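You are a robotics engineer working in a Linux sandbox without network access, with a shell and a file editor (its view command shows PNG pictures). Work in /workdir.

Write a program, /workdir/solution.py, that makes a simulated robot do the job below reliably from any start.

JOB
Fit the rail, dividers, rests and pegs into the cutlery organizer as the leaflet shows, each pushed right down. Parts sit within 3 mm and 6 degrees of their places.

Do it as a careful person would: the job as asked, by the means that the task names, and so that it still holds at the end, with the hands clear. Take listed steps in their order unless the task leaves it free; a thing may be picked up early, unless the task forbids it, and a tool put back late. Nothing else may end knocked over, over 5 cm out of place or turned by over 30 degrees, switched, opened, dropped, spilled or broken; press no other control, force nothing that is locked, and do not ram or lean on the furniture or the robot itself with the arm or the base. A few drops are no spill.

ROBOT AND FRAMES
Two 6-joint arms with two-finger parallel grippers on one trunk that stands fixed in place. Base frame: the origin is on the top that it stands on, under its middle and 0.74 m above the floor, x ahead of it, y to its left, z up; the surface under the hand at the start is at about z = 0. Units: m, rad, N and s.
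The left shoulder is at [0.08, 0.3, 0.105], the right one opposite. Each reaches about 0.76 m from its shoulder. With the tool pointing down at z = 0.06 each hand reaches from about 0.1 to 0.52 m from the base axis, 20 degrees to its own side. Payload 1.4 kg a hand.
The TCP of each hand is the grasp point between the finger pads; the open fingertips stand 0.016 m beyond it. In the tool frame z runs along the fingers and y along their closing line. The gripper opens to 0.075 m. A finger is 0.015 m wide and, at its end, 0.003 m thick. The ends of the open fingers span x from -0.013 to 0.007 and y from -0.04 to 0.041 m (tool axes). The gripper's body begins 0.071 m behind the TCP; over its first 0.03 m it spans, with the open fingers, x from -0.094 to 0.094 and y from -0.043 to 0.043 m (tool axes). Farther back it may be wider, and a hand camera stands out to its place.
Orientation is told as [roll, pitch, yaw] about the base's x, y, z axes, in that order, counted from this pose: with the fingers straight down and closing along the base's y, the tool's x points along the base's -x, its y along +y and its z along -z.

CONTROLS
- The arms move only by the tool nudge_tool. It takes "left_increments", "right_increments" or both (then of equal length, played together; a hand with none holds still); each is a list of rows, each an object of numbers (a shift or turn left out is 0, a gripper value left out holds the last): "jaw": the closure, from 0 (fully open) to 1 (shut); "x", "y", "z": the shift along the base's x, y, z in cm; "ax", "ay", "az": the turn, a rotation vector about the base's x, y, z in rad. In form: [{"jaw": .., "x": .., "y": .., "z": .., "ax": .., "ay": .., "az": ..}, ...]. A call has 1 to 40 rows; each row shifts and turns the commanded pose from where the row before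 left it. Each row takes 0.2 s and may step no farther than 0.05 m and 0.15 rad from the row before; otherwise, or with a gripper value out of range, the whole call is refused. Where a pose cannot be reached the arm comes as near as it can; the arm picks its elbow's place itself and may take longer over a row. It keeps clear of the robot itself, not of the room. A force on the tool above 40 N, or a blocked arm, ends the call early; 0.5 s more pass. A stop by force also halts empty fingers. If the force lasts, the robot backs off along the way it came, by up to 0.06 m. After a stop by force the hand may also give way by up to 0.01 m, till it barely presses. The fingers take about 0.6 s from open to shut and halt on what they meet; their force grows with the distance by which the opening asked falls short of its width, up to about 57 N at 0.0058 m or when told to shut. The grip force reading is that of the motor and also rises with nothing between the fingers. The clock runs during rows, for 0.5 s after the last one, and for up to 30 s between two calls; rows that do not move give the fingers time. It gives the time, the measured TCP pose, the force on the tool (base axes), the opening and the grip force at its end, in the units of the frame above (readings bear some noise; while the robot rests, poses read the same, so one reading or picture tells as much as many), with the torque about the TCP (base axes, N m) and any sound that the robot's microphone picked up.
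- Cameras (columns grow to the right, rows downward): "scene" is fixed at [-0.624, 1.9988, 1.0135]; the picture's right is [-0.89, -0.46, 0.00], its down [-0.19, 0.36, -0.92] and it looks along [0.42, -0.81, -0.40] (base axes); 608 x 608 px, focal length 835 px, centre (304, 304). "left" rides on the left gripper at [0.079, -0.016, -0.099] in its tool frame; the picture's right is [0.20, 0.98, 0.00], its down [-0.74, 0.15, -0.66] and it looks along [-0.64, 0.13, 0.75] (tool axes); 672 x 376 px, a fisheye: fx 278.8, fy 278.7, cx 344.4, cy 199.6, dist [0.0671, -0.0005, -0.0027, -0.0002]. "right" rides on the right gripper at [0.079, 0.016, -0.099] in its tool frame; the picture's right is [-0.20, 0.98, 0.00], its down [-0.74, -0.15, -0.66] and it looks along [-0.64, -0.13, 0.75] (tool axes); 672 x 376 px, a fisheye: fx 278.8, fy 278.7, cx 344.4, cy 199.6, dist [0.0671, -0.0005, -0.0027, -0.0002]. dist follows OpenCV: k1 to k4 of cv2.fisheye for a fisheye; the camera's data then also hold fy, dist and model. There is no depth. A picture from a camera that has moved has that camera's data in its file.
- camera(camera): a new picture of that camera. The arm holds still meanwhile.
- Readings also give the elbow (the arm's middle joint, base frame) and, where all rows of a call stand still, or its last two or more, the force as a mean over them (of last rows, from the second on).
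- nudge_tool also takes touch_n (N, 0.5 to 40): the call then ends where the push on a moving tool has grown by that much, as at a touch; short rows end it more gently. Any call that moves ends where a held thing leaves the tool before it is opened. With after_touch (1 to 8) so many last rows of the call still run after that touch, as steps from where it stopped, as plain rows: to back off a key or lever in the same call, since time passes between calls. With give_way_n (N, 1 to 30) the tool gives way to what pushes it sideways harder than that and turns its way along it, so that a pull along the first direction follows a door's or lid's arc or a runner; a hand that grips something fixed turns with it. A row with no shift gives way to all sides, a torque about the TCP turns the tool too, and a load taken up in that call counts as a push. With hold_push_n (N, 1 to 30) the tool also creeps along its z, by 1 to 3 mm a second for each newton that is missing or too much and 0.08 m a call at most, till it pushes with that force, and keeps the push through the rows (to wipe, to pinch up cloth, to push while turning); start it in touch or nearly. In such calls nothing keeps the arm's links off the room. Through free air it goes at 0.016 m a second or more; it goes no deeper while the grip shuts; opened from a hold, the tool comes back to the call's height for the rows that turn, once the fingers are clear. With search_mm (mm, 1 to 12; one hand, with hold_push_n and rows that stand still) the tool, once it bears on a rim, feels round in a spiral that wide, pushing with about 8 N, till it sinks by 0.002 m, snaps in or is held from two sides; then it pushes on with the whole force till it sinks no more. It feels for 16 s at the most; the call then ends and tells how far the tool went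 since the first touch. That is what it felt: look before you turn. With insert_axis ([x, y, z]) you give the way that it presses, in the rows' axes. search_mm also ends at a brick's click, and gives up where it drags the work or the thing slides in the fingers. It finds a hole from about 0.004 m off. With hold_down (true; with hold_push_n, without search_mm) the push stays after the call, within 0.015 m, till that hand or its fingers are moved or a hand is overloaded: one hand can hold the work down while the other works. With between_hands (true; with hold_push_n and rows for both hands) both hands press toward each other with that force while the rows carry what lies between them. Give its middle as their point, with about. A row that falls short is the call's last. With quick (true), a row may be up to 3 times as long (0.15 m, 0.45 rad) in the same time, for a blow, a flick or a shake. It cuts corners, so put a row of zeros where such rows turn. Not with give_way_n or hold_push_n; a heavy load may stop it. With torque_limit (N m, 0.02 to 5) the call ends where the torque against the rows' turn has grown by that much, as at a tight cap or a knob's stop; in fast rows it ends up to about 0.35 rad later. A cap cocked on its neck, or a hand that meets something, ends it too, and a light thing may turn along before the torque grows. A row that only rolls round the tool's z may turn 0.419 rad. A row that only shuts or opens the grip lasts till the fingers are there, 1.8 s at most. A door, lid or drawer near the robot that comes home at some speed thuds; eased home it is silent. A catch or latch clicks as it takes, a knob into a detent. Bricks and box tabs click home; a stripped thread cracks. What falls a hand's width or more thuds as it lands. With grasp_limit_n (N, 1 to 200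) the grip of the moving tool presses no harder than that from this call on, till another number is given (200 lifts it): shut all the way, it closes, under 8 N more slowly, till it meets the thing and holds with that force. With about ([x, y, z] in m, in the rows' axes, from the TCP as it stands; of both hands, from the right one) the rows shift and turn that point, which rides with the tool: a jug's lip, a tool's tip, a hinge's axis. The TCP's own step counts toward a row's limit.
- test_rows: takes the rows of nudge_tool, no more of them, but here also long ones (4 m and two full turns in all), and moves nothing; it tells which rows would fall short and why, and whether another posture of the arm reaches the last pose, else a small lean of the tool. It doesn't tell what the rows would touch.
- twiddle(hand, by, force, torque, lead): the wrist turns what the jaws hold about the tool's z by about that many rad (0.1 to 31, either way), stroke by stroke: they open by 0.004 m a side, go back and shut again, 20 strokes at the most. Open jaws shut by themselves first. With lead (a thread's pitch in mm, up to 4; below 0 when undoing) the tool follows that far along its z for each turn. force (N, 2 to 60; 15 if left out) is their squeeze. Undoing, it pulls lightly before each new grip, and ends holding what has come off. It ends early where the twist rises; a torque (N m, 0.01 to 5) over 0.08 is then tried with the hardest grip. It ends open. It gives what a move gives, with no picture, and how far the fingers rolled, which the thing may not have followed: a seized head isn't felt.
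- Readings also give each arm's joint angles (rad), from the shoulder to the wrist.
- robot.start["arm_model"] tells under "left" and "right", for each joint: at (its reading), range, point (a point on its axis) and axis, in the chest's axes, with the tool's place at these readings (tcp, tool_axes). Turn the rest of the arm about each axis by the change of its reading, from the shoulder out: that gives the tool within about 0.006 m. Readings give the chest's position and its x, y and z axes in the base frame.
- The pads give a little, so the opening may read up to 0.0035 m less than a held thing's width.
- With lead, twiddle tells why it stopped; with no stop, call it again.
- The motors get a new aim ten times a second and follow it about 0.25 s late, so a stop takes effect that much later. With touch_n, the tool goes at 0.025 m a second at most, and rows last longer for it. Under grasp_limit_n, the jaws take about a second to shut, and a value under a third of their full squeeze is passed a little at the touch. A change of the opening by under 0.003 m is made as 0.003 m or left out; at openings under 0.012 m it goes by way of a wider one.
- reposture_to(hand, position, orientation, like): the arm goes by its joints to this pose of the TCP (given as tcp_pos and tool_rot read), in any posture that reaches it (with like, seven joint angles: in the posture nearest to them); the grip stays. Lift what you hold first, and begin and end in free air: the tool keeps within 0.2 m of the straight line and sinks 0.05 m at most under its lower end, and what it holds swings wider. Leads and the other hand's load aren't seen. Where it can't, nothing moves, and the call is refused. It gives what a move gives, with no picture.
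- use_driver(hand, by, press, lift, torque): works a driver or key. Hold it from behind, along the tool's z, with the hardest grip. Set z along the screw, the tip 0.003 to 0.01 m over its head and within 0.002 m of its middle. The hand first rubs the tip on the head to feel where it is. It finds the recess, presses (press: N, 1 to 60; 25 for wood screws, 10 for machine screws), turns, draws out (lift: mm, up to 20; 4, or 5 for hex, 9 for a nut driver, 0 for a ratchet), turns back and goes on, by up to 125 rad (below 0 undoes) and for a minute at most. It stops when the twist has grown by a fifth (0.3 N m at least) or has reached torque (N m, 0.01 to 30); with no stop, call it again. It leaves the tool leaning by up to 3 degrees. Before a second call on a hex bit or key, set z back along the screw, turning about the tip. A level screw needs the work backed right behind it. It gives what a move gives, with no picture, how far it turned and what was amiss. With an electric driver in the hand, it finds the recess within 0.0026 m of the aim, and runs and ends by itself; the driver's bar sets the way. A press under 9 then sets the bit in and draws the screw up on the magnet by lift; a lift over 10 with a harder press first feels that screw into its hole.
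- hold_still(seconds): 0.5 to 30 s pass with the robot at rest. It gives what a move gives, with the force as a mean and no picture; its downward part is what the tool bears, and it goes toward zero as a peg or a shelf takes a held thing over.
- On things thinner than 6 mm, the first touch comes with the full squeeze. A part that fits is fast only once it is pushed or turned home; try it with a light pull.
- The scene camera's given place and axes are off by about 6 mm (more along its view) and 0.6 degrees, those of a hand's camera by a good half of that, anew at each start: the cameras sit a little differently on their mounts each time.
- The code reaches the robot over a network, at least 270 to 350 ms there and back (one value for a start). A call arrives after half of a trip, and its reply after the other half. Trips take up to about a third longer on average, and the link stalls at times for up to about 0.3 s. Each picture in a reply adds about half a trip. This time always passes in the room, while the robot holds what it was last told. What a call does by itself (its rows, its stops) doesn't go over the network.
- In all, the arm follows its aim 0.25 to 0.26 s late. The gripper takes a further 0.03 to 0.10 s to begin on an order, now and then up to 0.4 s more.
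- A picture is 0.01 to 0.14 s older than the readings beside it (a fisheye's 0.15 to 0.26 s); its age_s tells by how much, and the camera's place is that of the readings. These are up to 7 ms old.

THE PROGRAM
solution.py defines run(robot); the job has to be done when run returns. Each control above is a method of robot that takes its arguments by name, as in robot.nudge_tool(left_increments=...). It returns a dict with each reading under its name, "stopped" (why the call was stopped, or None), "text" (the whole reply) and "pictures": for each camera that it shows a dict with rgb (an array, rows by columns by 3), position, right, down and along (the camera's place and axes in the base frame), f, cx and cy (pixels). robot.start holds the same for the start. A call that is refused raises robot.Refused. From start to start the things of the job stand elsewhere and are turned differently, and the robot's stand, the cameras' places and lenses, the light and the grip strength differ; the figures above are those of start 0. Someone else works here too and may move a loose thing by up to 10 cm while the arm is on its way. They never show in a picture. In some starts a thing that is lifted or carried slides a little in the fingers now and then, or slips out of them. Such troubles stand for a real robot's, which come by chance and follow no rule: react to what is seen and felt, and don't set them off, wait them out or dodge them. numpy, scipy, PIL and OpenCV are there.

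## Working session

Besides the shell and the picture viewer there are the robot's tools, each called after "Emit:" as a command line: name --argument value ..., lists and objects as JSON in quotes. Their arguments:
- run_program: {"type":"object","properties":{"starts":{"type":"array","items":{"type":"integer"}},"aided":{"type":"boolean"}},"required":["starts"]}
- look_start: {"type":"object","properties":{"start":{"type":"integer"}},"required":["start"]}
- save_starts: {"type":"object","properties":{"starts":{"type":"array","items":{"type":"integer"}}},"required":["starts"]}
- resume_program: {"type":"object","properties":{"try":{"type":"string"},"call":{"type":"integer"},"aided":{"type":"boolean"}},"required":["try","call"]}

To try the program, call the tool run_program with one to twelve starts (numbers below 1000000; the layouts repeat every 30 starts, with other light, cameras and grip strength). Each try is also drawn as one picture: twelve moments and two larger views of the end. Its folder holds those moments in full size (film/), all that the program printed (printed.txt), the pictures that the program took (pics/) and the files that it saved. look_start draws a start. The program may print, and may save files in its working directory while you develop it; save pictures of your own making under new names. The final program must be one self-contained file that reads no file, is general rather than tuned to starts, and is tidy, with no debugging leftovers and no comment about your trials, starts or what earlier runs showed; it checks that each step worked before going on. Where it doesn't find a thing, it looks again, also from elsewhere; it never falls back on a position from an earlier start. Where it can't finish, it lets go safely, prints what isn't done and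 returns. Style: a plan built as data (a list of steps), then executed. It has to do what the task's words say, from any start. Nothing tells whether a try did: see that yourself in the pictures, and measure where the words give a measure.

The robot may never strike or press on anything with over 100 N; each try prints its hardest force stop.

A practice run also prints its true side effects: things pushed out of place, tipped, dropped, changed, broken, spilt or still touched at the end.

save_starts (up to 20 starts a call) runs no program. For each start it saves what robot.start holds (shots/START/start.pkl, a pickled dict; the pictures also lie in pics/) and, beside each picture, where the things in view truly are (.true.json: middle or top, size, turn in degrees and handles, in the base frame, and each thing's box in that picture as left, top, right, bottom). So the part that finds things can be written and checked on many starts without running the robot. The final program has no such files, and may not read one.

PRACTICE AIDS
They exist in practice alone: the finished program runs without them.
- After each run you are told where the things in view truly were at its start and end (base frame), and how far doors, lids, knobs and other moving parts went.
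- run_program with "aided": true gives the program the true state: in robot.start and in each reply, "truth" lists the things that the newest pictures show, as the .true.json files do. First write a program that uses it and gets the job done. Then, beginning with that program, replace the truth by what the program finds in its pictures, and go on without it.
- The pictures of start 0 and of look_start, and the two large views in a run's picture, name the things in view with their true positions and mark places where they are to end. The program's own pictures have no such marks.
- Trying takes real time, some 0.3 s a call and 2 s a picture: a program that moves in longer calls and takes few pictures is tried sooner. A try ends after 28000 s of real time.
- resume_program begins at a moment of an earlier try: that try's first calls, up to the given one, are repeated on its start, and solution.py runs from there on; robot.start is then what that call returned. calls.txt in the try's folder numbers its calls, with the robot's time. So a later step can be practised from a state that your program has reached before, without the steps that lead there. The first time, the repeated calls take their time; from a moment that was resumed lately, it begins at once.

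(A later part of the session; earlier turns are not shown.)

View /workdir/pics/a.png

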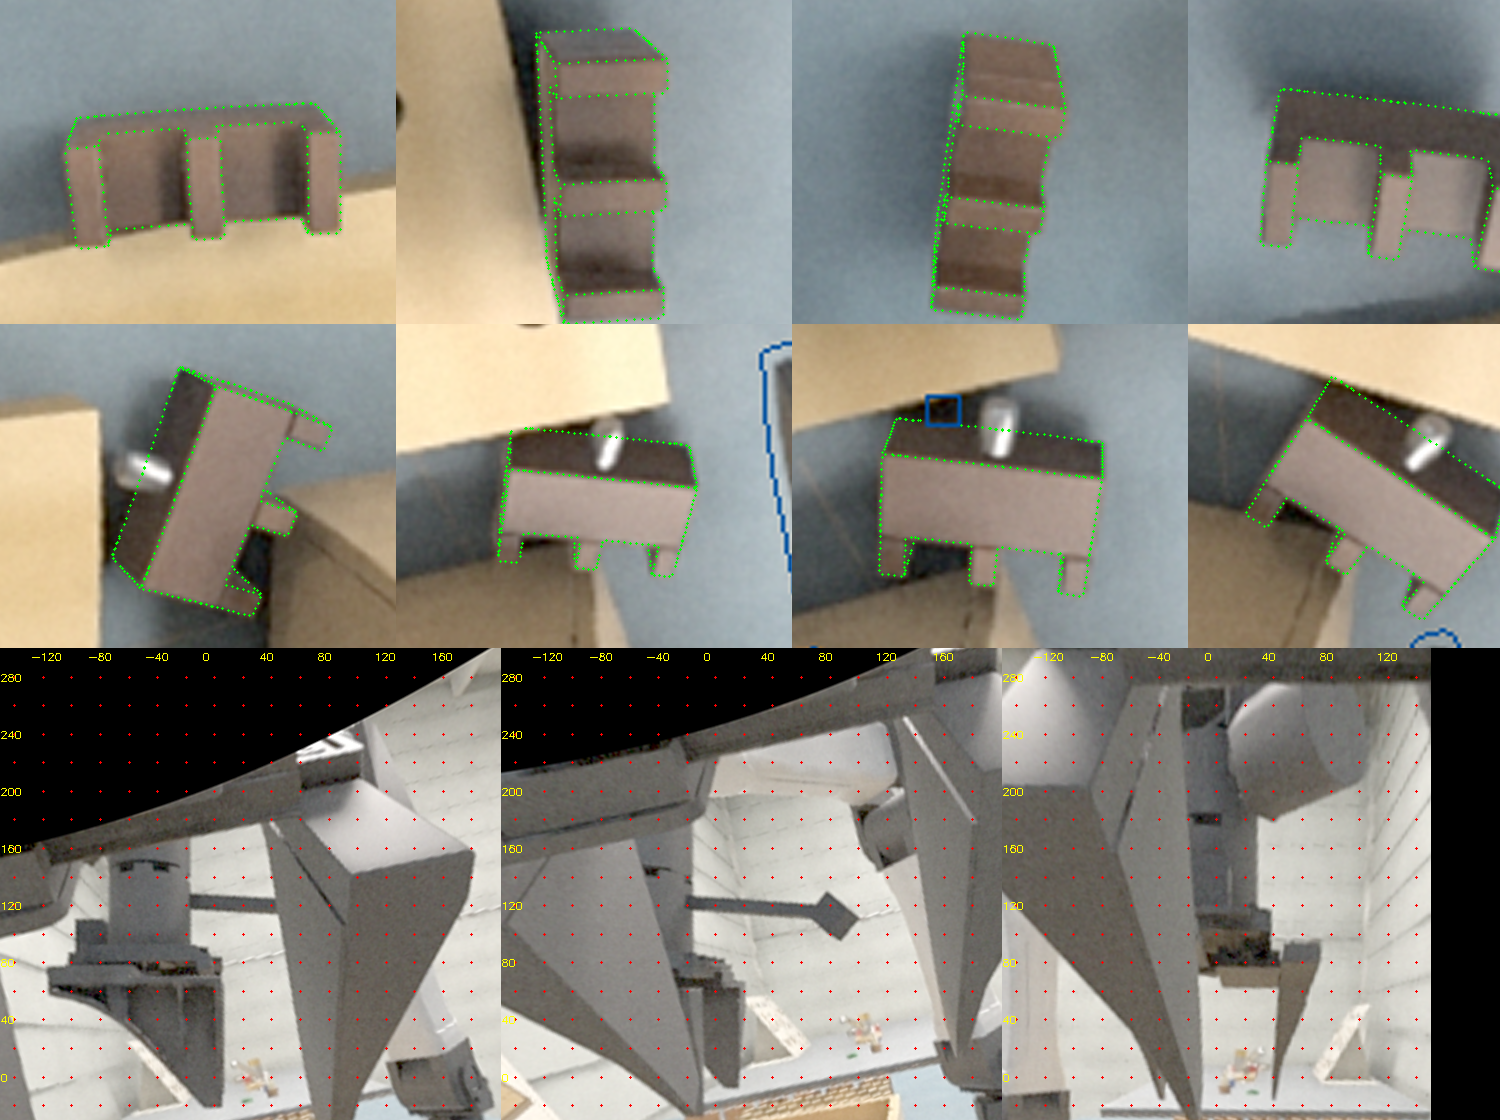

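```bash
cd /workdir && wc -l src/*.py dev/*.py && cat src/a_head.py src/b_shapes.py
```

```text
   98 src/a_head.py
  160 src/b_shapes.py
  221 src/c_vision.py
   79 src/d_belief.py
  122 src/e_hand.py
   35 dev/cal1.py
   58 dev/cal2.py
    6 dev/cal3.py
   48 dev/edge.py
   79 dev/ex_base.py
    9 dev/fing1.py
   19 dev/fing2.py
   58 dev/geo1.py
   45 dev/geo2.py
   32 dev/geo3.py
   23 dev/geo4.py
   13 dev/geo5.py
   27 dev/geo6.py
   43 dev/geo7.py
   26 dev/geo8.py
   27 dev/geo9.py
   40 dev/kin0.py
   14 dev/layouts.py
   64 dev/lib.py
   13 dev/mont.py
   10 dev/show.py
   16 dev/t1.py
   17 dev/t2.py
   39 dev/view.py
   26 dev/x1.py
   27 dev/x2.py
   24 dev/x3.py
   15 dev/x4.py
   70 dev/x_common.py
 1603 total
"""Assemble the cutlery organizer: rail, dividers, rests and pegs, in the leaflet's order.

The arm's readings are some millimetres and degrees off, so every part is placed by
sight: the hand camera fits solid models of the things to their edges, and those fits
also calibrate the arms as the work goes on. Lengths are in metres, angles in radians.
"""
import functools
import itertools
import math

import cv2
import numpy as np

MM = 1e-3
DEG = math.pi / 180
HANDS = ("left", "right")
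UP = np.array([0.0, 0.0, 1.0])


# ---------------------------------------------------------------- poses

def rotation(vector):
    return cv2.Rodrigues(np.asarray(vector, float))[0]


def rotvec(matrix):
    axis = np.array([matrix[2, 1] - matrix[1, 2], matrix[0, 2] - matrix[2, 0], matrix[1, 0] - matrix[0, 1]]) / 2
    sine, cosine = np.linalg.norm(axis), (np.trace(matrix[:3, :3]) - 1) / 2
    if cosine < -0.99:
        return cv2.Rodrigues(np.array(matrix[:3, :3]))[0].ravel()
    return axis if sine < 1e-9 else axis * math.atan2(sine, cosine) / sine


def pose(position=(0, 0, 0), turn=(0, 0, 0)):
    result = np.eye(4)
    result[:3, :3] = rotation(turn) if np.ndim(turn) == 1 else turn
    result[:3, 3] = position
    return result


def shift(x=0.0, y=0.0, z=0.0):
    return pose((x, y, z))


def turn(x=0.0, y=0.0, z=0.0):
    return pose(turn=(x, y, z))


def flat(x, y, yaw, z=0.0):
    return pose((x, y, z), (0, 0, yaw))


def yaw_of(frame):
    return math.atan2(frame[1, 0], frame[0, 0])


def inverse(frame):
    return pose(-frame[:3, 3] @ frame[:3, :3], frame[:3, :3].T)


def carry(frame, points):
    return np.asarray(points) @ frame[:3, :3].T + frame[:3, 3]


def twist(frame):
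    """A small pose as six numbers: rotation vector, then shift."""
    return np.concatenate([rotvec(frame), frame[:3, 3]])


def untwist(numbers):
    return pose(numbers[3:], numbers[:3])


def adjoint(frame):
    matrix, (x, y, z) = frame[:3, :3], frame[:3, 3]
    result = np.zeros((6, 6))
    result[:3, :3] = result[3:, 3:] = matrix
    result[3:, :3] = np.array([[0, -z, y], [z, 0, -x], [-y, x, 0]]) @ matrix
    return result


def spread(frame, turns, shifts):
    """Covariance of a twist whose parts along the axes of `frame` have these deviations."""
    root = adjoint(frame) * np.concatenate([np.broadcast_to(turns, 3), np.broadcast_to(shifts, 3)])
    return root @ root.T


def unit(vectors):
    return vectors / np.maximum(np.linalg.norm(vectors, axis=-1, keepdims=True), 1e-12)


def norm(vector):
    return float(np.linalg.norm(vector))


def wrap(angle):
    return (angle + math.pi) % (2 * math.pi) - math.pi


# ---------------------------------------------------------------- shapes

class Shape:
    """A solid of boxes, upright rods and drilled holes, given in mm in its own frame.

    A box is (x0, x1, y0, y1, z0, z1), a rod (x, y, radius, z0, z1), a hole (x, y, radius, z).
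    `tone` names the picture channel in which the solid stands out.
    """

    def __init__(self, boxes=(), rods=(), holes=(), tone="wood"):
        self.boxes = np.array(boxes, float).reshape(-1, 3, 2) * MM
        self.rods = np.array(rods, float).reshape(-1, 5) * MM
        self.holes = np.array(holes, float).reshape(-1, 4) * MM
        self.tone = tone
        staves = [[(x - r * a, x + r * a), (y - r * b, y + r * b), (z0, z1)]
                  for x, y, r, z0, z1 in self.rods for a, b in ((0.92, 0.38), (0.7, 0.7), (0.38, 0.92))]
        self.solids = np.concatenate([self.boxes, np.reshape(staves, (-1, 3, 2))])
        self.low, self.high = self.solids[:, :, 0].min(0), self.solids[:, :, 1].max(0)
        self.edges = self._box_edges()

    def contains(self, points):
        inside = (points[:, None] > self.solids[:, :, 0]) & (points[:, None] < self.solids[:, :, 1])
        return inside.all(2).any(1)

    def _box_edges(self):
        """Points on the outer edges: place, direction, the two faces' normals and the spacing."""
        axes, found = np.eye(3), [np.zeros((0, 13))]
        for box, along, ends in itertools.product(self.boxes, range(3), itertools.product((0, 1), repeat=2)):
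            length = box[along, 1] - box[along, 0]
            count = max(1, round(length / (1.5 * MM)))
            across = [k for k in range(3) if k != along]
            points = np.zeros((count, 3))
            points[:, along] = box[along, 0] + (np.arange(count) + 0.5) * length / count
            points[:, across] = box[across, ends]
            first, second = (axes[k] * (2 * end - 1) for k, end in zip(across, ends))
            for way in (first + second, first - second, second - first):
                points = points[~self.contains(points + 0.2 * MM * way)]
            tail = np.concatenate([axes[along], first, second, [length / count]])
            found.append(np.hstack([points, np.tile(tail, (len(points), 1))]))
        return np.vstack(found)

    def outline(self, eye, up):
        """Edge points that face `eye`: place, step along the edge, and the way to its brighter side."""
        edges = [self.edges]
        angles = np.arange(32) * math.pi / 16
        ring = np.stack([np.cos(angles), np.sin(angles), 0 * angles], 1)
        tangent = np.cross(UP, ring)
        for x, y, radius, z0, z1 in self.rods:
            for z, end in ((z0, -1), (z1, 1)):
                edges.append(np.hstack([(x, y, z) + radius * ring, tangent, ring,
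                                        np.tile([0, 0, end, radius * math.pi / 16], (32, 1))]))
        places, ways, first, second, steps = np.split(np.vstack(edges), [3, 6, 9, 12], axis=1)
        sight = unit(eye - places)
        facing = np.stack([(sight * first).sum(1), (sight * second).sum(1)], 1)
        faces_up = np.stack([first @ up, second @ up], 1) > 0.7
        seen = facing > 0.03
        lit = seen & faces_up if self.tone == "wood" else seen & ~seen[:, ::-1]
        bright = -(lit[:, :1] * second + lit[:, 1:] * first)
        keep = seen.any(1) & ((places @ up > self.lowest(up) + 1 * MM) | (self.tone != "wood"))
        parts = [(places[keep], (ways * steps)[keep], bright[keep])]
        for x, y, radius, z0, z1 in self.rods:
            offset = eye[:2] - (x, y)
            if norm(offset) > 1.5 * radius:
                heights = np.arange(z0 + MM, z1, 1.5 * MM)
                for side in (-1, 1):
                    angle = math.atan2(offset[1], offset[0]) + side * math.acos(radius / norm(offset))
                    out = np.tile([math.cos(angle), math.sin(angle), 0], (len(heights), 1))
                    parts.append(((x, y, 0) + radius * out + heights[:, None] * UP, 0 * out + 1.5 * MM * UP, -out))
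        for x, y, radius, z in self.holes:
            parts.append(((x, y, z) + radius * ring, tangent * radius * math.pi / 6, ring))
        return [np.vstack(column) for column in zip(*parts)]

    def lowest(self, up):
        return np.minimum(self.low * up, self.high * up).sum()

    def hides(self, points, eye):
        """Which of the points this solid hides from the eye."""
        hidden = crosses(points, eye, np.stack([self.low, self.high], 1)[None])
        hidden[hidden] = crosses(points[hidden], eye, self.solids)
        return hidden


class Fingertips:
    """The outline of the two open fingers, as the hand's camera sees it, in the tool frame."""

    tone = "dark"

    def __init__(self, corners, opening):
        corners = np.array(corners, float) * MM + (0, opening / 2, 0)
        places = np.concatenate([np.linspace(a, b, 20, endpoint=False) + (b - a) / 40 for a, b in zip(corners, corners[1:])])
        steps = np.repeat(np.diff(corners, axis=0) / 20, 20, axis=0)
        inward = unit(corners[[0, -1]].mean(0) - places)
        self.parts = [np.vstack([part, part * (1, -1, 1)]) for part in (places, steps, inward)]

    def outline(self, eye, up):
        return self.parts

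    def hides(self, points, eye):
        return np.zeros(len(points), bool)


def crosses(points, eye, boxes):
    """Whether the line from each point to the eye passes through one of the boxes."""
    sight = eye - points
    sight = 1 / np.where(abs(sight) < 1e-9, 1e-9, sight)
    enter, leave = np.zeros((len(points), len(boxes))), 1.0
    for k in range(3):
        a = (boxes[:, k, 0] + 0.25 * MM - points[:, k, None]) * sight[:, k, None]
        b = (boxes[:, k, 1] - 0.25 * MM - points[:, k, None]) * sight[:, k, None]
        enter, leave = np.maximum(enter, np.minimum(a, b)), np.minimum(leave, np.maximum(a, b))
    return (enter < leave).any(1)


def between(start, end, gaps, width=7.2):
    """The stretches that remain of start..end when gaps are cut at these places."""
    marks = [start] + [gap + side * width / 2 for gap in gaps for side in (-1, 1)] + [end]
    return list(zip(marks[::2], marks[1::2]))


def plate(length, notches, open_upward):
    """A plate along x, 6 mm thick and 44 mm high, with its origin in the middle of its lower edge."""
    whole, cut = ((0, 22), (22, 44)) if open_upward else ((22, 44), (0, 22))
    return Shape([(-length / 2, length / 2, -3, 3, *whole)]
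                 + [(*piece, -3, 3, *cut) for piece in between(-length / 2, length / 2, notches)])


# The tray's frame is that of the leaflet's view from above: x to the right, y toward the rail.
FLOOR, RIM, RAIL_Y = 15.2, 59.0, 62.0
SLOTS = (-122.0, -64.0, -6.0, 56.0, 118.0)
GRID = {(row, column): (22.5 + 44 * column, 35.5 - 44 * row) for row in range(4) for column in range(4)}
REST_HOLES = ((-152.5, 10.0), (-93.0, 10.0), (-35.0, 10.0))
TRAY = Shape(
    [(-191, 191, -131, 131, 0, FLOOR), (-191, 191, 125.2, 131, 0, RIM), (-191, 191, -131, -125.2, 0, RIM),
     (-191, -185.5, -131, 131, 0, RIM), (185.5, 191, -131, 131, 0, RIM)]
    + [(*piece, 120.2, 125.2, 0, RIM) for piece in between(-185.5, 185.5, SLOTS)]
    + [(*piece, -125.2, -120.2, 0, RIM) for piece in between(-185.5, 185.5, SLOTS[:3])]
    + [(*wall, *piece, 0, RIM) for wall in ((-185.5, -180.3), (180.3, 185.5))
       for piece in between(-125.2, 125.2, [RAIL_Y])],
    holes=[(x, y, 4.1, FLOOR) for x, y in (*GRID.values(), *REST_HOLES)])

# The rack that holds the long plates, and the board with the holder of the short ones.
RACK_SLOTS = (-60, -20, 20, 60)
RACK = Shape([(-90, 90, -80, 80, 0, 6)]
             + [(*bar, *piece, 0, 20) for bar in ((-90, -70), (70, 90)) for piece in between(-80, 80, RACK_SLOTS)])
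BOARD_TOP = 16
BOARD_HOLES = ((-105, 60), (-105, 0), (-105, -60))
BOARD = Shape([(-130, 35, -90, 90, 0, BOARD_TOP), (40, 130, -90, 90, 0, 6)]
              + [(75, 115, *piece, 0, 20) for piece in between(-90, 90, (-35, 35))],
              holes=[(x, y, 4.1, BOARD_TOP) for x, y in BOARD_HOLES])

# Pegs and rests have their origin where the pin leaves the body.
PIN = 10
RAIL = plate(368, SLOTS, True)
LONG_DIVIDER = plate(248, [RAIL_Y], False)
SHORT_DIVIDER = plate(73, [-25.5], False)
PEG = Shape(rods=[(0, 0, 8.9, 0, 65)], tone="walnut")
REST = Shape([(-23, 23, -9, 9, 0, 16)] + [(x - 3, x + 3, -9, 9, 0, 30) for x in (-20, 0, 20)], tone="walnut")
FINGERTIPS = Fingertips([(7, 10.8, -20), (7, 7.3, -11.6), (6.6, 2.8, 15.8), (6.6, 0, 15.8), (-4.4, 0, 15.8),
                         (-18.5, 0.45, 2), (-30.6, 0.45, -16)], 75.1 * MM)
```

```bash
cd /workdir && cat src/c_vision.py src/d_belief.py
```

```text
# ---------------------------------------------------------------- pictures

TONES = ("wood", "walnut", "dark")
FINGER_TIP = np.array([(7, 0, 16), (7, 2.8, 16), (-5, 0, 16), (-5, 2.8, 16), (-19, 0, 2), (-19, 2, 2),
                       (7, 0, -12), (7, 7.3, -12), (-28, 0, -12), (-28, 3, -12)]) * MM
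FINGER_ROOT = np.array([(7, 0, -12), (7, 7.3, -12), (-28, 0, -12), (-28, 3, -12), (7, 24, -50), (7, 0, -50),
                        (7, 25, -66), (7, 0, -66), (-75, 0, -66), (-75, 10, -66)]) * MM
PALM = np.array([(x, y, z) for x in (7, -90) for y in (-48, 48) for z in (-66, -100)]) * MM


class Picture:
    """One camera picture, with the channels and the edge search that the fits need."""

    def __init__(self, data):
        self.rgb = np.asarray(data["rgb"]).astype(np.float32)
        self.size = np.array(self.rgb.shape[1::-1])
        self.focal = np.array([data["f"], data.get("fy", data["f"])])
        self.centre = np.array([data["cx"], data["cy"]])
        self.dist = data.get("dist")
        self.given = pose(data["position"], np.stack([data["right"], data["down"], data["along"]], 1))
        self.blind = cv2.dilate((cv2.blur(self.rgb.max(2), (5, 5)) < 6).astype(np.uint8), np.ones((9, 9), np.uint8))
        self._slopes = {}

    def _bend(self, angle):
        if self.dist is None:
            return np.tan(np.minimum(angle, 1.4))
        square, k = np.minimum(angle, 1.6) ** 2, self.dist
        return angle * (1 + square * (k[0] + square * (k[1] + square * (k[2] + square * k[3]))))

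    def project(self, points):
        radius = np.maximum(np.hypot(points[..., 0], points[..., 1]), 1e-12)
        scale = self._bend(np.arctan2(radius, points[..., 2])) / radius
        return points[..., :2] * scale[..., None] * self.focal + self.centre

    def rays(self, pixels):
        offset = (np.asarray(pixels) - self.centre) / self.focal
        radius = np.maximum(np.linalg.norm(offset, axis=-1), 1e-12)
        table = np.linspace(0, 1.4, 700)
        angle = np.interp(radius, self._bend(table), table)
        return np.concatenate([offset * (np.sin(angle) / radius)[..., None], np.cos(angle)[..., None]], -1)

    def cover_gripper(self, mount, opening):
        """Mark the pixels that the hand itself fills; `mount` is the camera's pose in the tool frame."""
        pieces = [(piece + (0, opening / 2, 0)) * (1, side, 1) for piece in (FINGER_TIP, FINGER_ROOT) for side in (-1, 1)]
        mask = np.zeros_like(self.blind)
        for piece in pieces + [PALM]:
            for a, b, c in itertools.combinations(carry(inverse(mount), piece), 3):
                sides = np.linspace([a, b, c], [b, c, a], 5, axis=1).reshape(-1, 3)
                cv2.fillPoly(mask, [np.rint(self.project(sides)).astype(np.int32)], 1)
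        self.blind |= cv2.dilate(mask, cv2.getStructuringElement(cv2.MORPH_ELLIPSE, (7, 7)))
        self._slopes.clear()

    def open_at(self, pixels):
        inside = ((pixels > 3) & (pixels < self.size - 4)).all(-1)
        column, row = np.where(inside[..., None], pixels, 0).round().astype(int).T
        return inside & (self.blind[row, column] == 0).T

    def levels(self):
        """Three log-scale pictures, one below the other, in which each of the TONES is bright."""
        red, green, blue = cv2.split(self.rgb)
        return np.vstack([np.log(np.maximum(red - 0.3 * blue, 0) + 15),
                          1.5 * np.log((red + 8) * (blue + 8) / (green + 8) ** 2),
                          -np.log(self.rgb.max(2) + 15)]).astype(np.float32)

    def slopes(self, blur):
        """Direction of the levels' slope at each pixel, with a length near 1 at clear edges."""
        if blur not in self._slopes:
            known = np.tile(1 - self.blind.astype(np.float32), (len(TONES), 1))
            smooth = cv2.GaussianBlur(self.levels * known, (0, 0), blur) / (cv2.GaussianBlur(known, (0, 0), blur) + 1e-4)
            across, down = (cv2.Sobel(smooth, -1, k, 1 - k) * known * (0.3 * blur) for k in (1, 0))
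            length = np.sqrt(across ** 2 + down ** 2 + 0.12 ** 2)
            self._slopes[blur] = cv2.merge([across / length, down / length])
        return self._slopes[blur]

    def find_edges(self, pixels, normals, signed, layer, reach):
        """For each point, the offset along its normal to the likeliest edge, and how clear that is (0 to 1)."""
        step = 0.25 if reach < 3 else 0.5
        offsets = np.arange(-reach - 1.5, reach + 1.6, step, dtype=np.float32)
        line = pixels[:, None].astype(np.float32) + offsets[:, None] * normals[:, None].astype(np.float32)
        along = (normals[:, None, ::-1] * (1, -1)).astype(np.float32)
        colour = sum(cv2.remap(self.rgb, line + k * along, None, cv2.INTER_CUBIC) for k in (-1.2, 0, 1.2)) / 3
        level = cv2.remap(self.levels, line + layer[:, None], None, cv2.INTER_LINEAR)
        span = round(1.5 / step)
        change = np.linalg.norm(colour[:, span:] - colour[:, :-span], axis=2)
        contrast = change / (np.linalg.norm(colour[:, span:] + colour[:, :-span], axis=2) / 2 + 40)
        wrong_way = signed[:, None] & (level[:, span:] - level[:, :-span] < -0.02)
        offsets = (offsets[span:] + offsets[:-span])[1:-1] / 2
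        before, peak, after = change[:, :-2], change[:, 1:-1], change[:, 2:]
        clear = np.clip((contrast[:, 1:-1] - 0.025) / 0.06, 0, 1) * (peak >= before) * (peak > after)
        clear *= np.where(wrong_way[:, 1:-1], 0.15, 1) * np.sqrt(peak / (peak.max(1, keepdims=True) + 1e-6))
        best = np.arange(len(pixels)), (clear * np.exp(-0.5 * (offsets / (0.7 * reach)) ** 2)).argmax(1)
        vertex = 0.5 * (before - after)[best] / np.minimum((before - 2 * peak + after)[best], -1e-6)
        return offsets[best[1]] + step * np.clip(vertex, -1, 1), clear[best]


class Fit:
    """A model's pose in the camera's frame, how well the picture bears it out, and how sharp it is."""

    def __init__(self, frame, support=0.0, count=0, information=None, cost=0.0):
        self.frame, self.support, self.count, self.information, self.cost = frame, support, count, information, cost

    @property
    def merit(self):
        return self.support * self.count / (self.count + 15) - 0.004 * self.cost


class Contour:
    """The visible edge points of a model at one pose, spaced evenly in the picture.

    A model is a list of (shape, pose in the model's frame). `screens` are the other solids
    that may hide it, as (shape, pose in the camera's frame).
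    """

    def __init__(self, picture, model, frame, up, screens, limit):
        self.picture = picture
        pieces = []
        for shape, local in model:
            back = inverse(frame @ local)
            places, steps, bright = shape.outline(back[:3, 3], back[:3, :3] @ up)
            pieces.append((carry(local, places), steps @ local[:3, :3].T, bright @ local[:3, :3].T,
                           np.full(len(places), TONES.index(shape.tone))))
        places, steps, bright, tones = map(np.concatenate, zip(*pieces))
        points = carry(frame, places)
        pixels = picture.project(points)
        lengths = np.linalg.norm(picture.project(points + steps @ frame[:3, :3].T) - pixels, axis=1)
        lengths *= picture.open_at(pixels) & (points[:, 2] > 0.02)
        keep = self._thin(lengths, max(1.5, lengths.sum() / (2.5 * limit)))
        for shape, where in [(shape, frame @ local) for shape, local in model] + list(screens):
            back = inverse(where)
            keep = keep[~shape.hides(carry(back, points[keep]), back[:3, 3])]
        keep = keep[self._thin(np.ones(len(keep)), max(1, len(keep) / limit))]
        self.places, self.steps, self.bright = places[keep], steps[keep], bright[keep]
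        self.signed = self.bright.any(1)
        self.layer = (tones[keep, None] * (0, picture.size[1])).astype(np.float32)

    @staticmethod
    def _thin(lengths, spacing):
        return np.flatnonzero(np.diff(np.floor(np.cumsum(lengths) / spacing), prepend=0))

    def at(self, frame):
        """Pixels, their normals toward the bright side, and the pixels' change with a twist of the pose."""
        points = carry(frame, self.places)
        pixels = self.picture.project(points)
        by_shift = np.stack([(self.picture.project(points + 1e-5 * way) - pixels) / 1e-5 for way in np.eye(3)], 2)
        in_picture = by_shift @ frame[:3, :3]
        normals = unit(np.einsum("nij,nj->ni", in_picture, self.steps))[:, ::-1] * (1, -1)
        normals[np.einsum("ni,nij,nj->n", normals, in_picture, self.bright) < 0] *= -1
        return pixels, normals, np.concatenate([np.cross(points[:, None], by_shift), by_shift], 2)


def fit_model(picture, model, guess, doubt, up, screens=(), draws=4000, starts=5):
    """Fit the model near `guess` (covariance `doubt`); all poses and `up` are in the camera's frame."""
    contour = Contour(picture, model, guess, up, screens, 260)
    if len(contour.places) < 12:
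        return Fit(guess)
    doubt = doubt + 1e-12 * np.eye(6)
    fits = [refine(picture, model, start, guess, doubt, up, screens, (5, 3, 2), 300)
            for start in rough_poses(picture, contour, guess, doubt, draws, starts)]
    best = max(fits, key=lambda fit: fit.merit)
    return refine(picture, model, best.frame, guess, doubt, up, screens, (2, 1.5, 1.2), 900)


def rough_poses(picture, contour, guess, doubt, draws, starts):
    """Try many poses on the blurred picture and give the best few that differ."""
    pixels, normals, motion = contour.at(guess)
    root = np.linalg.cholesky(doubt)
    motion = (motion @ root).reshape(-1, 6).astype(np.float32)
    gauge = motion.T @ motion / len(pixels)
    random = np.random.default_rng(1)

    def scores(trials, blur):
        moved = (trials.astype(np.float32) @ motion.T).reshape(len(trials), -1, 2) + pixels.astype(np.float32)
        np.clip(moved[..., 1], 0, picture.size[1] - 1, out=moved[..., 1])
        slope = cv2.remap(picture.slopes(blur), moved + contour.layer, None, cv2.INTER_NEAREST)
        across = slope[..., 0] * normals[:, 0].astype(np.float32) + slope[..., 1] * normals[:, 1].astype(np.float32)
        return (across * np.where(contour.signed, abs(across), 0.5 * across)).mean(1) - 0.003 * (trials ** 2).sum(1)

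    def distinct(trials, values, count, apart):
        chosen = []
        while len(chosen) < count and np.isfinite(values.max()):
            chosen.append(trials[values.argmax()])
            gaps = trials - chosen[-1]
            values = np.where(((gaps @ gauge) * gaps).sum(1) > apart ** 2, values, -np.inf)
        return np.array(chosen)

    if np.trace(gauge) < 2 ** 2:
        return [guess]
    trials = 1.2 * random.standard_normal((draws, 6))
    trials[0] = 0
    leaders = distinct(trials, scores(trials, 3.5 if np.trace(gauge) > 8 ** 2 else 2), 4 * starts, 4)
    for blur, width in ((3.5, 2.5), (2, 1.5), (2, 1), (1.2, 0.7)):
        near = np.linalg.cholesky(np.linalg.inv(gauge / width ** 2 + 2 * np.eye(6)))
        trials = leaders[:, None] + random.standard_normal((len(leaders), 60, 6)) @ near.T
        trials[:, 0] = leaders
        values = scores(trials.reshape(-1, 6), blur).reshape(len(leaders), -1)
        leaders = trials[np.arange(len(leaders)), values.argmax(1)]
    return [untwist(root @ trial) @ guess for trial in distinct(leaders, values.max(1), starts, 2.5)]


def refine(picture, model, frame, guess, doubt, up, screens, reaches, limit):
    """Pull the pose onto the nearest edges, by robust least squares."""
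    contour = Contour(picture, model, frame, up, screens, limit)
    if len(contour.places) < 12:
        return Fit(frame)
    prior = np.linalg.inv(doubt)
    for reach in reaches:
        pixels, normals, motion = contour.at(frame)
        offsets, clear = picture.find_edges(pixels, normals, contour.signed, contour.layer, reach)
        rows, away, step = np.einsum("ni,nij->nj", normals, motion), twist(frame @ inverse(guess)), np.zeros(6)
        trust = min(1, 100 / len(pixels)) / (0.25 * reach) ** 2
        for _ in range(5):
            weights = trust * clear / (1 + ((offsets - rows @ step) / (0.3 * reach)) ** 2) ** 2
            information = rows.T @ (rows * weights[:, None])
            step = np.linalg.solve(information + prior, rows.T @ (weights * offsets) - prior @ away)
        frame = untwist(step) @ frame
    support = np.average(np.minimum(2 * clear, 1) * np.exp(-0.5 * ((offsets - rows @ step) / 0.6) ** 2),
                         weights=np.where(contour.signed, 1, 0.6))
    return Fit(frame, support, len(pixels), information, (away + step) @ prior @ (away + step))


# ---------------------------------------------------------------- what is known

class Belief:
    """One Kalman filter over the pose errors of all nodes: arm joints, cameras and things."""

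    def __init__(self):
        self.nodes, self.covariance = [], np.zeros((0, 0))

    def relation(self, viewer, node):
        """The node's pose in the viewer's frame, and how its twist there depends on the errors."""
        back = inverse(viewer.frame)
        return back @ node.frame, adjoint(back) @ (node.jacobian() - viewer.jacobian())

    def doubt(self, jacobian):
        return jacobian @ self.covariance @ jacobian.T

    def absorb(self, jacobian, doubt, step, information):
        """Take in a fit that moved by `step` from a guess with covariance `doubt`."""
        link = self.covariance @ jacobian.T
        corrections = link @ np.linalg.solve(doubt, step)
        self.covariance -= link @ np.linalg.solve(np.eye(6) + information @ doubt, information) @ link.T
        self.covariance = (self.covariance + self.covariance.T) / 2
        for node in self.nodes:
            node.error = node.error @ untwist(corrections[node.slots])


class Node:
    """A frame that hangs on a parent frame by a nominal pose and an estimated error."""

    def __init__(self, belief, parent, local, turns, shifts):
        self.belief, self.slots = belief, slice(6 * len(belief.nodes), 6 * len(belief.nodes) + 6)
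        belief.nodes.append(self)
        belief.covariance = np.pad(belief.covariance, (0, 6))
        self.put(parent, local, turns, shifts)

    @property
    def frame(self):
        own = self.local @ self.error
        return own if self.parent is None else self.parent.frame @ own

    def jacobian(self):
        result = np.zeros((6, len(self.belief.covariance))) if self.parent is None else self.parent.jacobian()
        result[:, self.slots] += adjoint(self.frame)
        return result

    def put(self, parent, local, turns, shifts):
        """Forget what was known of this node and start from a new guess."""
        self.parent, self.local, self.error = parent, local, np.eye(4)
        self.fade(0, turns, shifts)

    def fade(self, kept, turns, shifts):
        """Let the error drift: keep this share of it, and fill its doubt up toward these deviations."""
        self.error = untwist(kept * twist(self.error))
        self.belief.covariance[self.slots] *= kept
        self.belief.covariance[:, self.slots] *= kept
        self.blur(np.multiply(turns, math.sqrt(1 - kept ** 2)), np.multiply(shifts, math.sqrt(1 - kept ** 2)))

    def blur(self, turns, shifts, about=np.eye(4)):
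        self.belief.covariance[self.slots, self.slots] += spread(about, turns, shifts)

    def hang_on(self, parent):
        """Change the parent; the pose in the world and what is known of it stay."""
        frame, jacobian = self.frame, self.jacobian()
        if parent is not None:
            jacobian -= parent.jacobian()
        change = np.eye(len(self.belief.covariance))
        change[self.slots] = adjoint(inverse(frame)) @ jacobian
        self.belief.covariance = change @ self.belief.covariance @ change.T
        self.parent, self.error = parent, np.eye(4)
        self.local = frame if parent is None else inverse(parent.frame) @ frame


class Thing(Node):
    """A solid on the table, in a fixture or in a hand."""

    def __init__(self, belief, name, shape, parent, local, turns, shifts):
        super().__init__(belief, parent, local, turns, shifts)
        self.name, self.shape = name, shape
```

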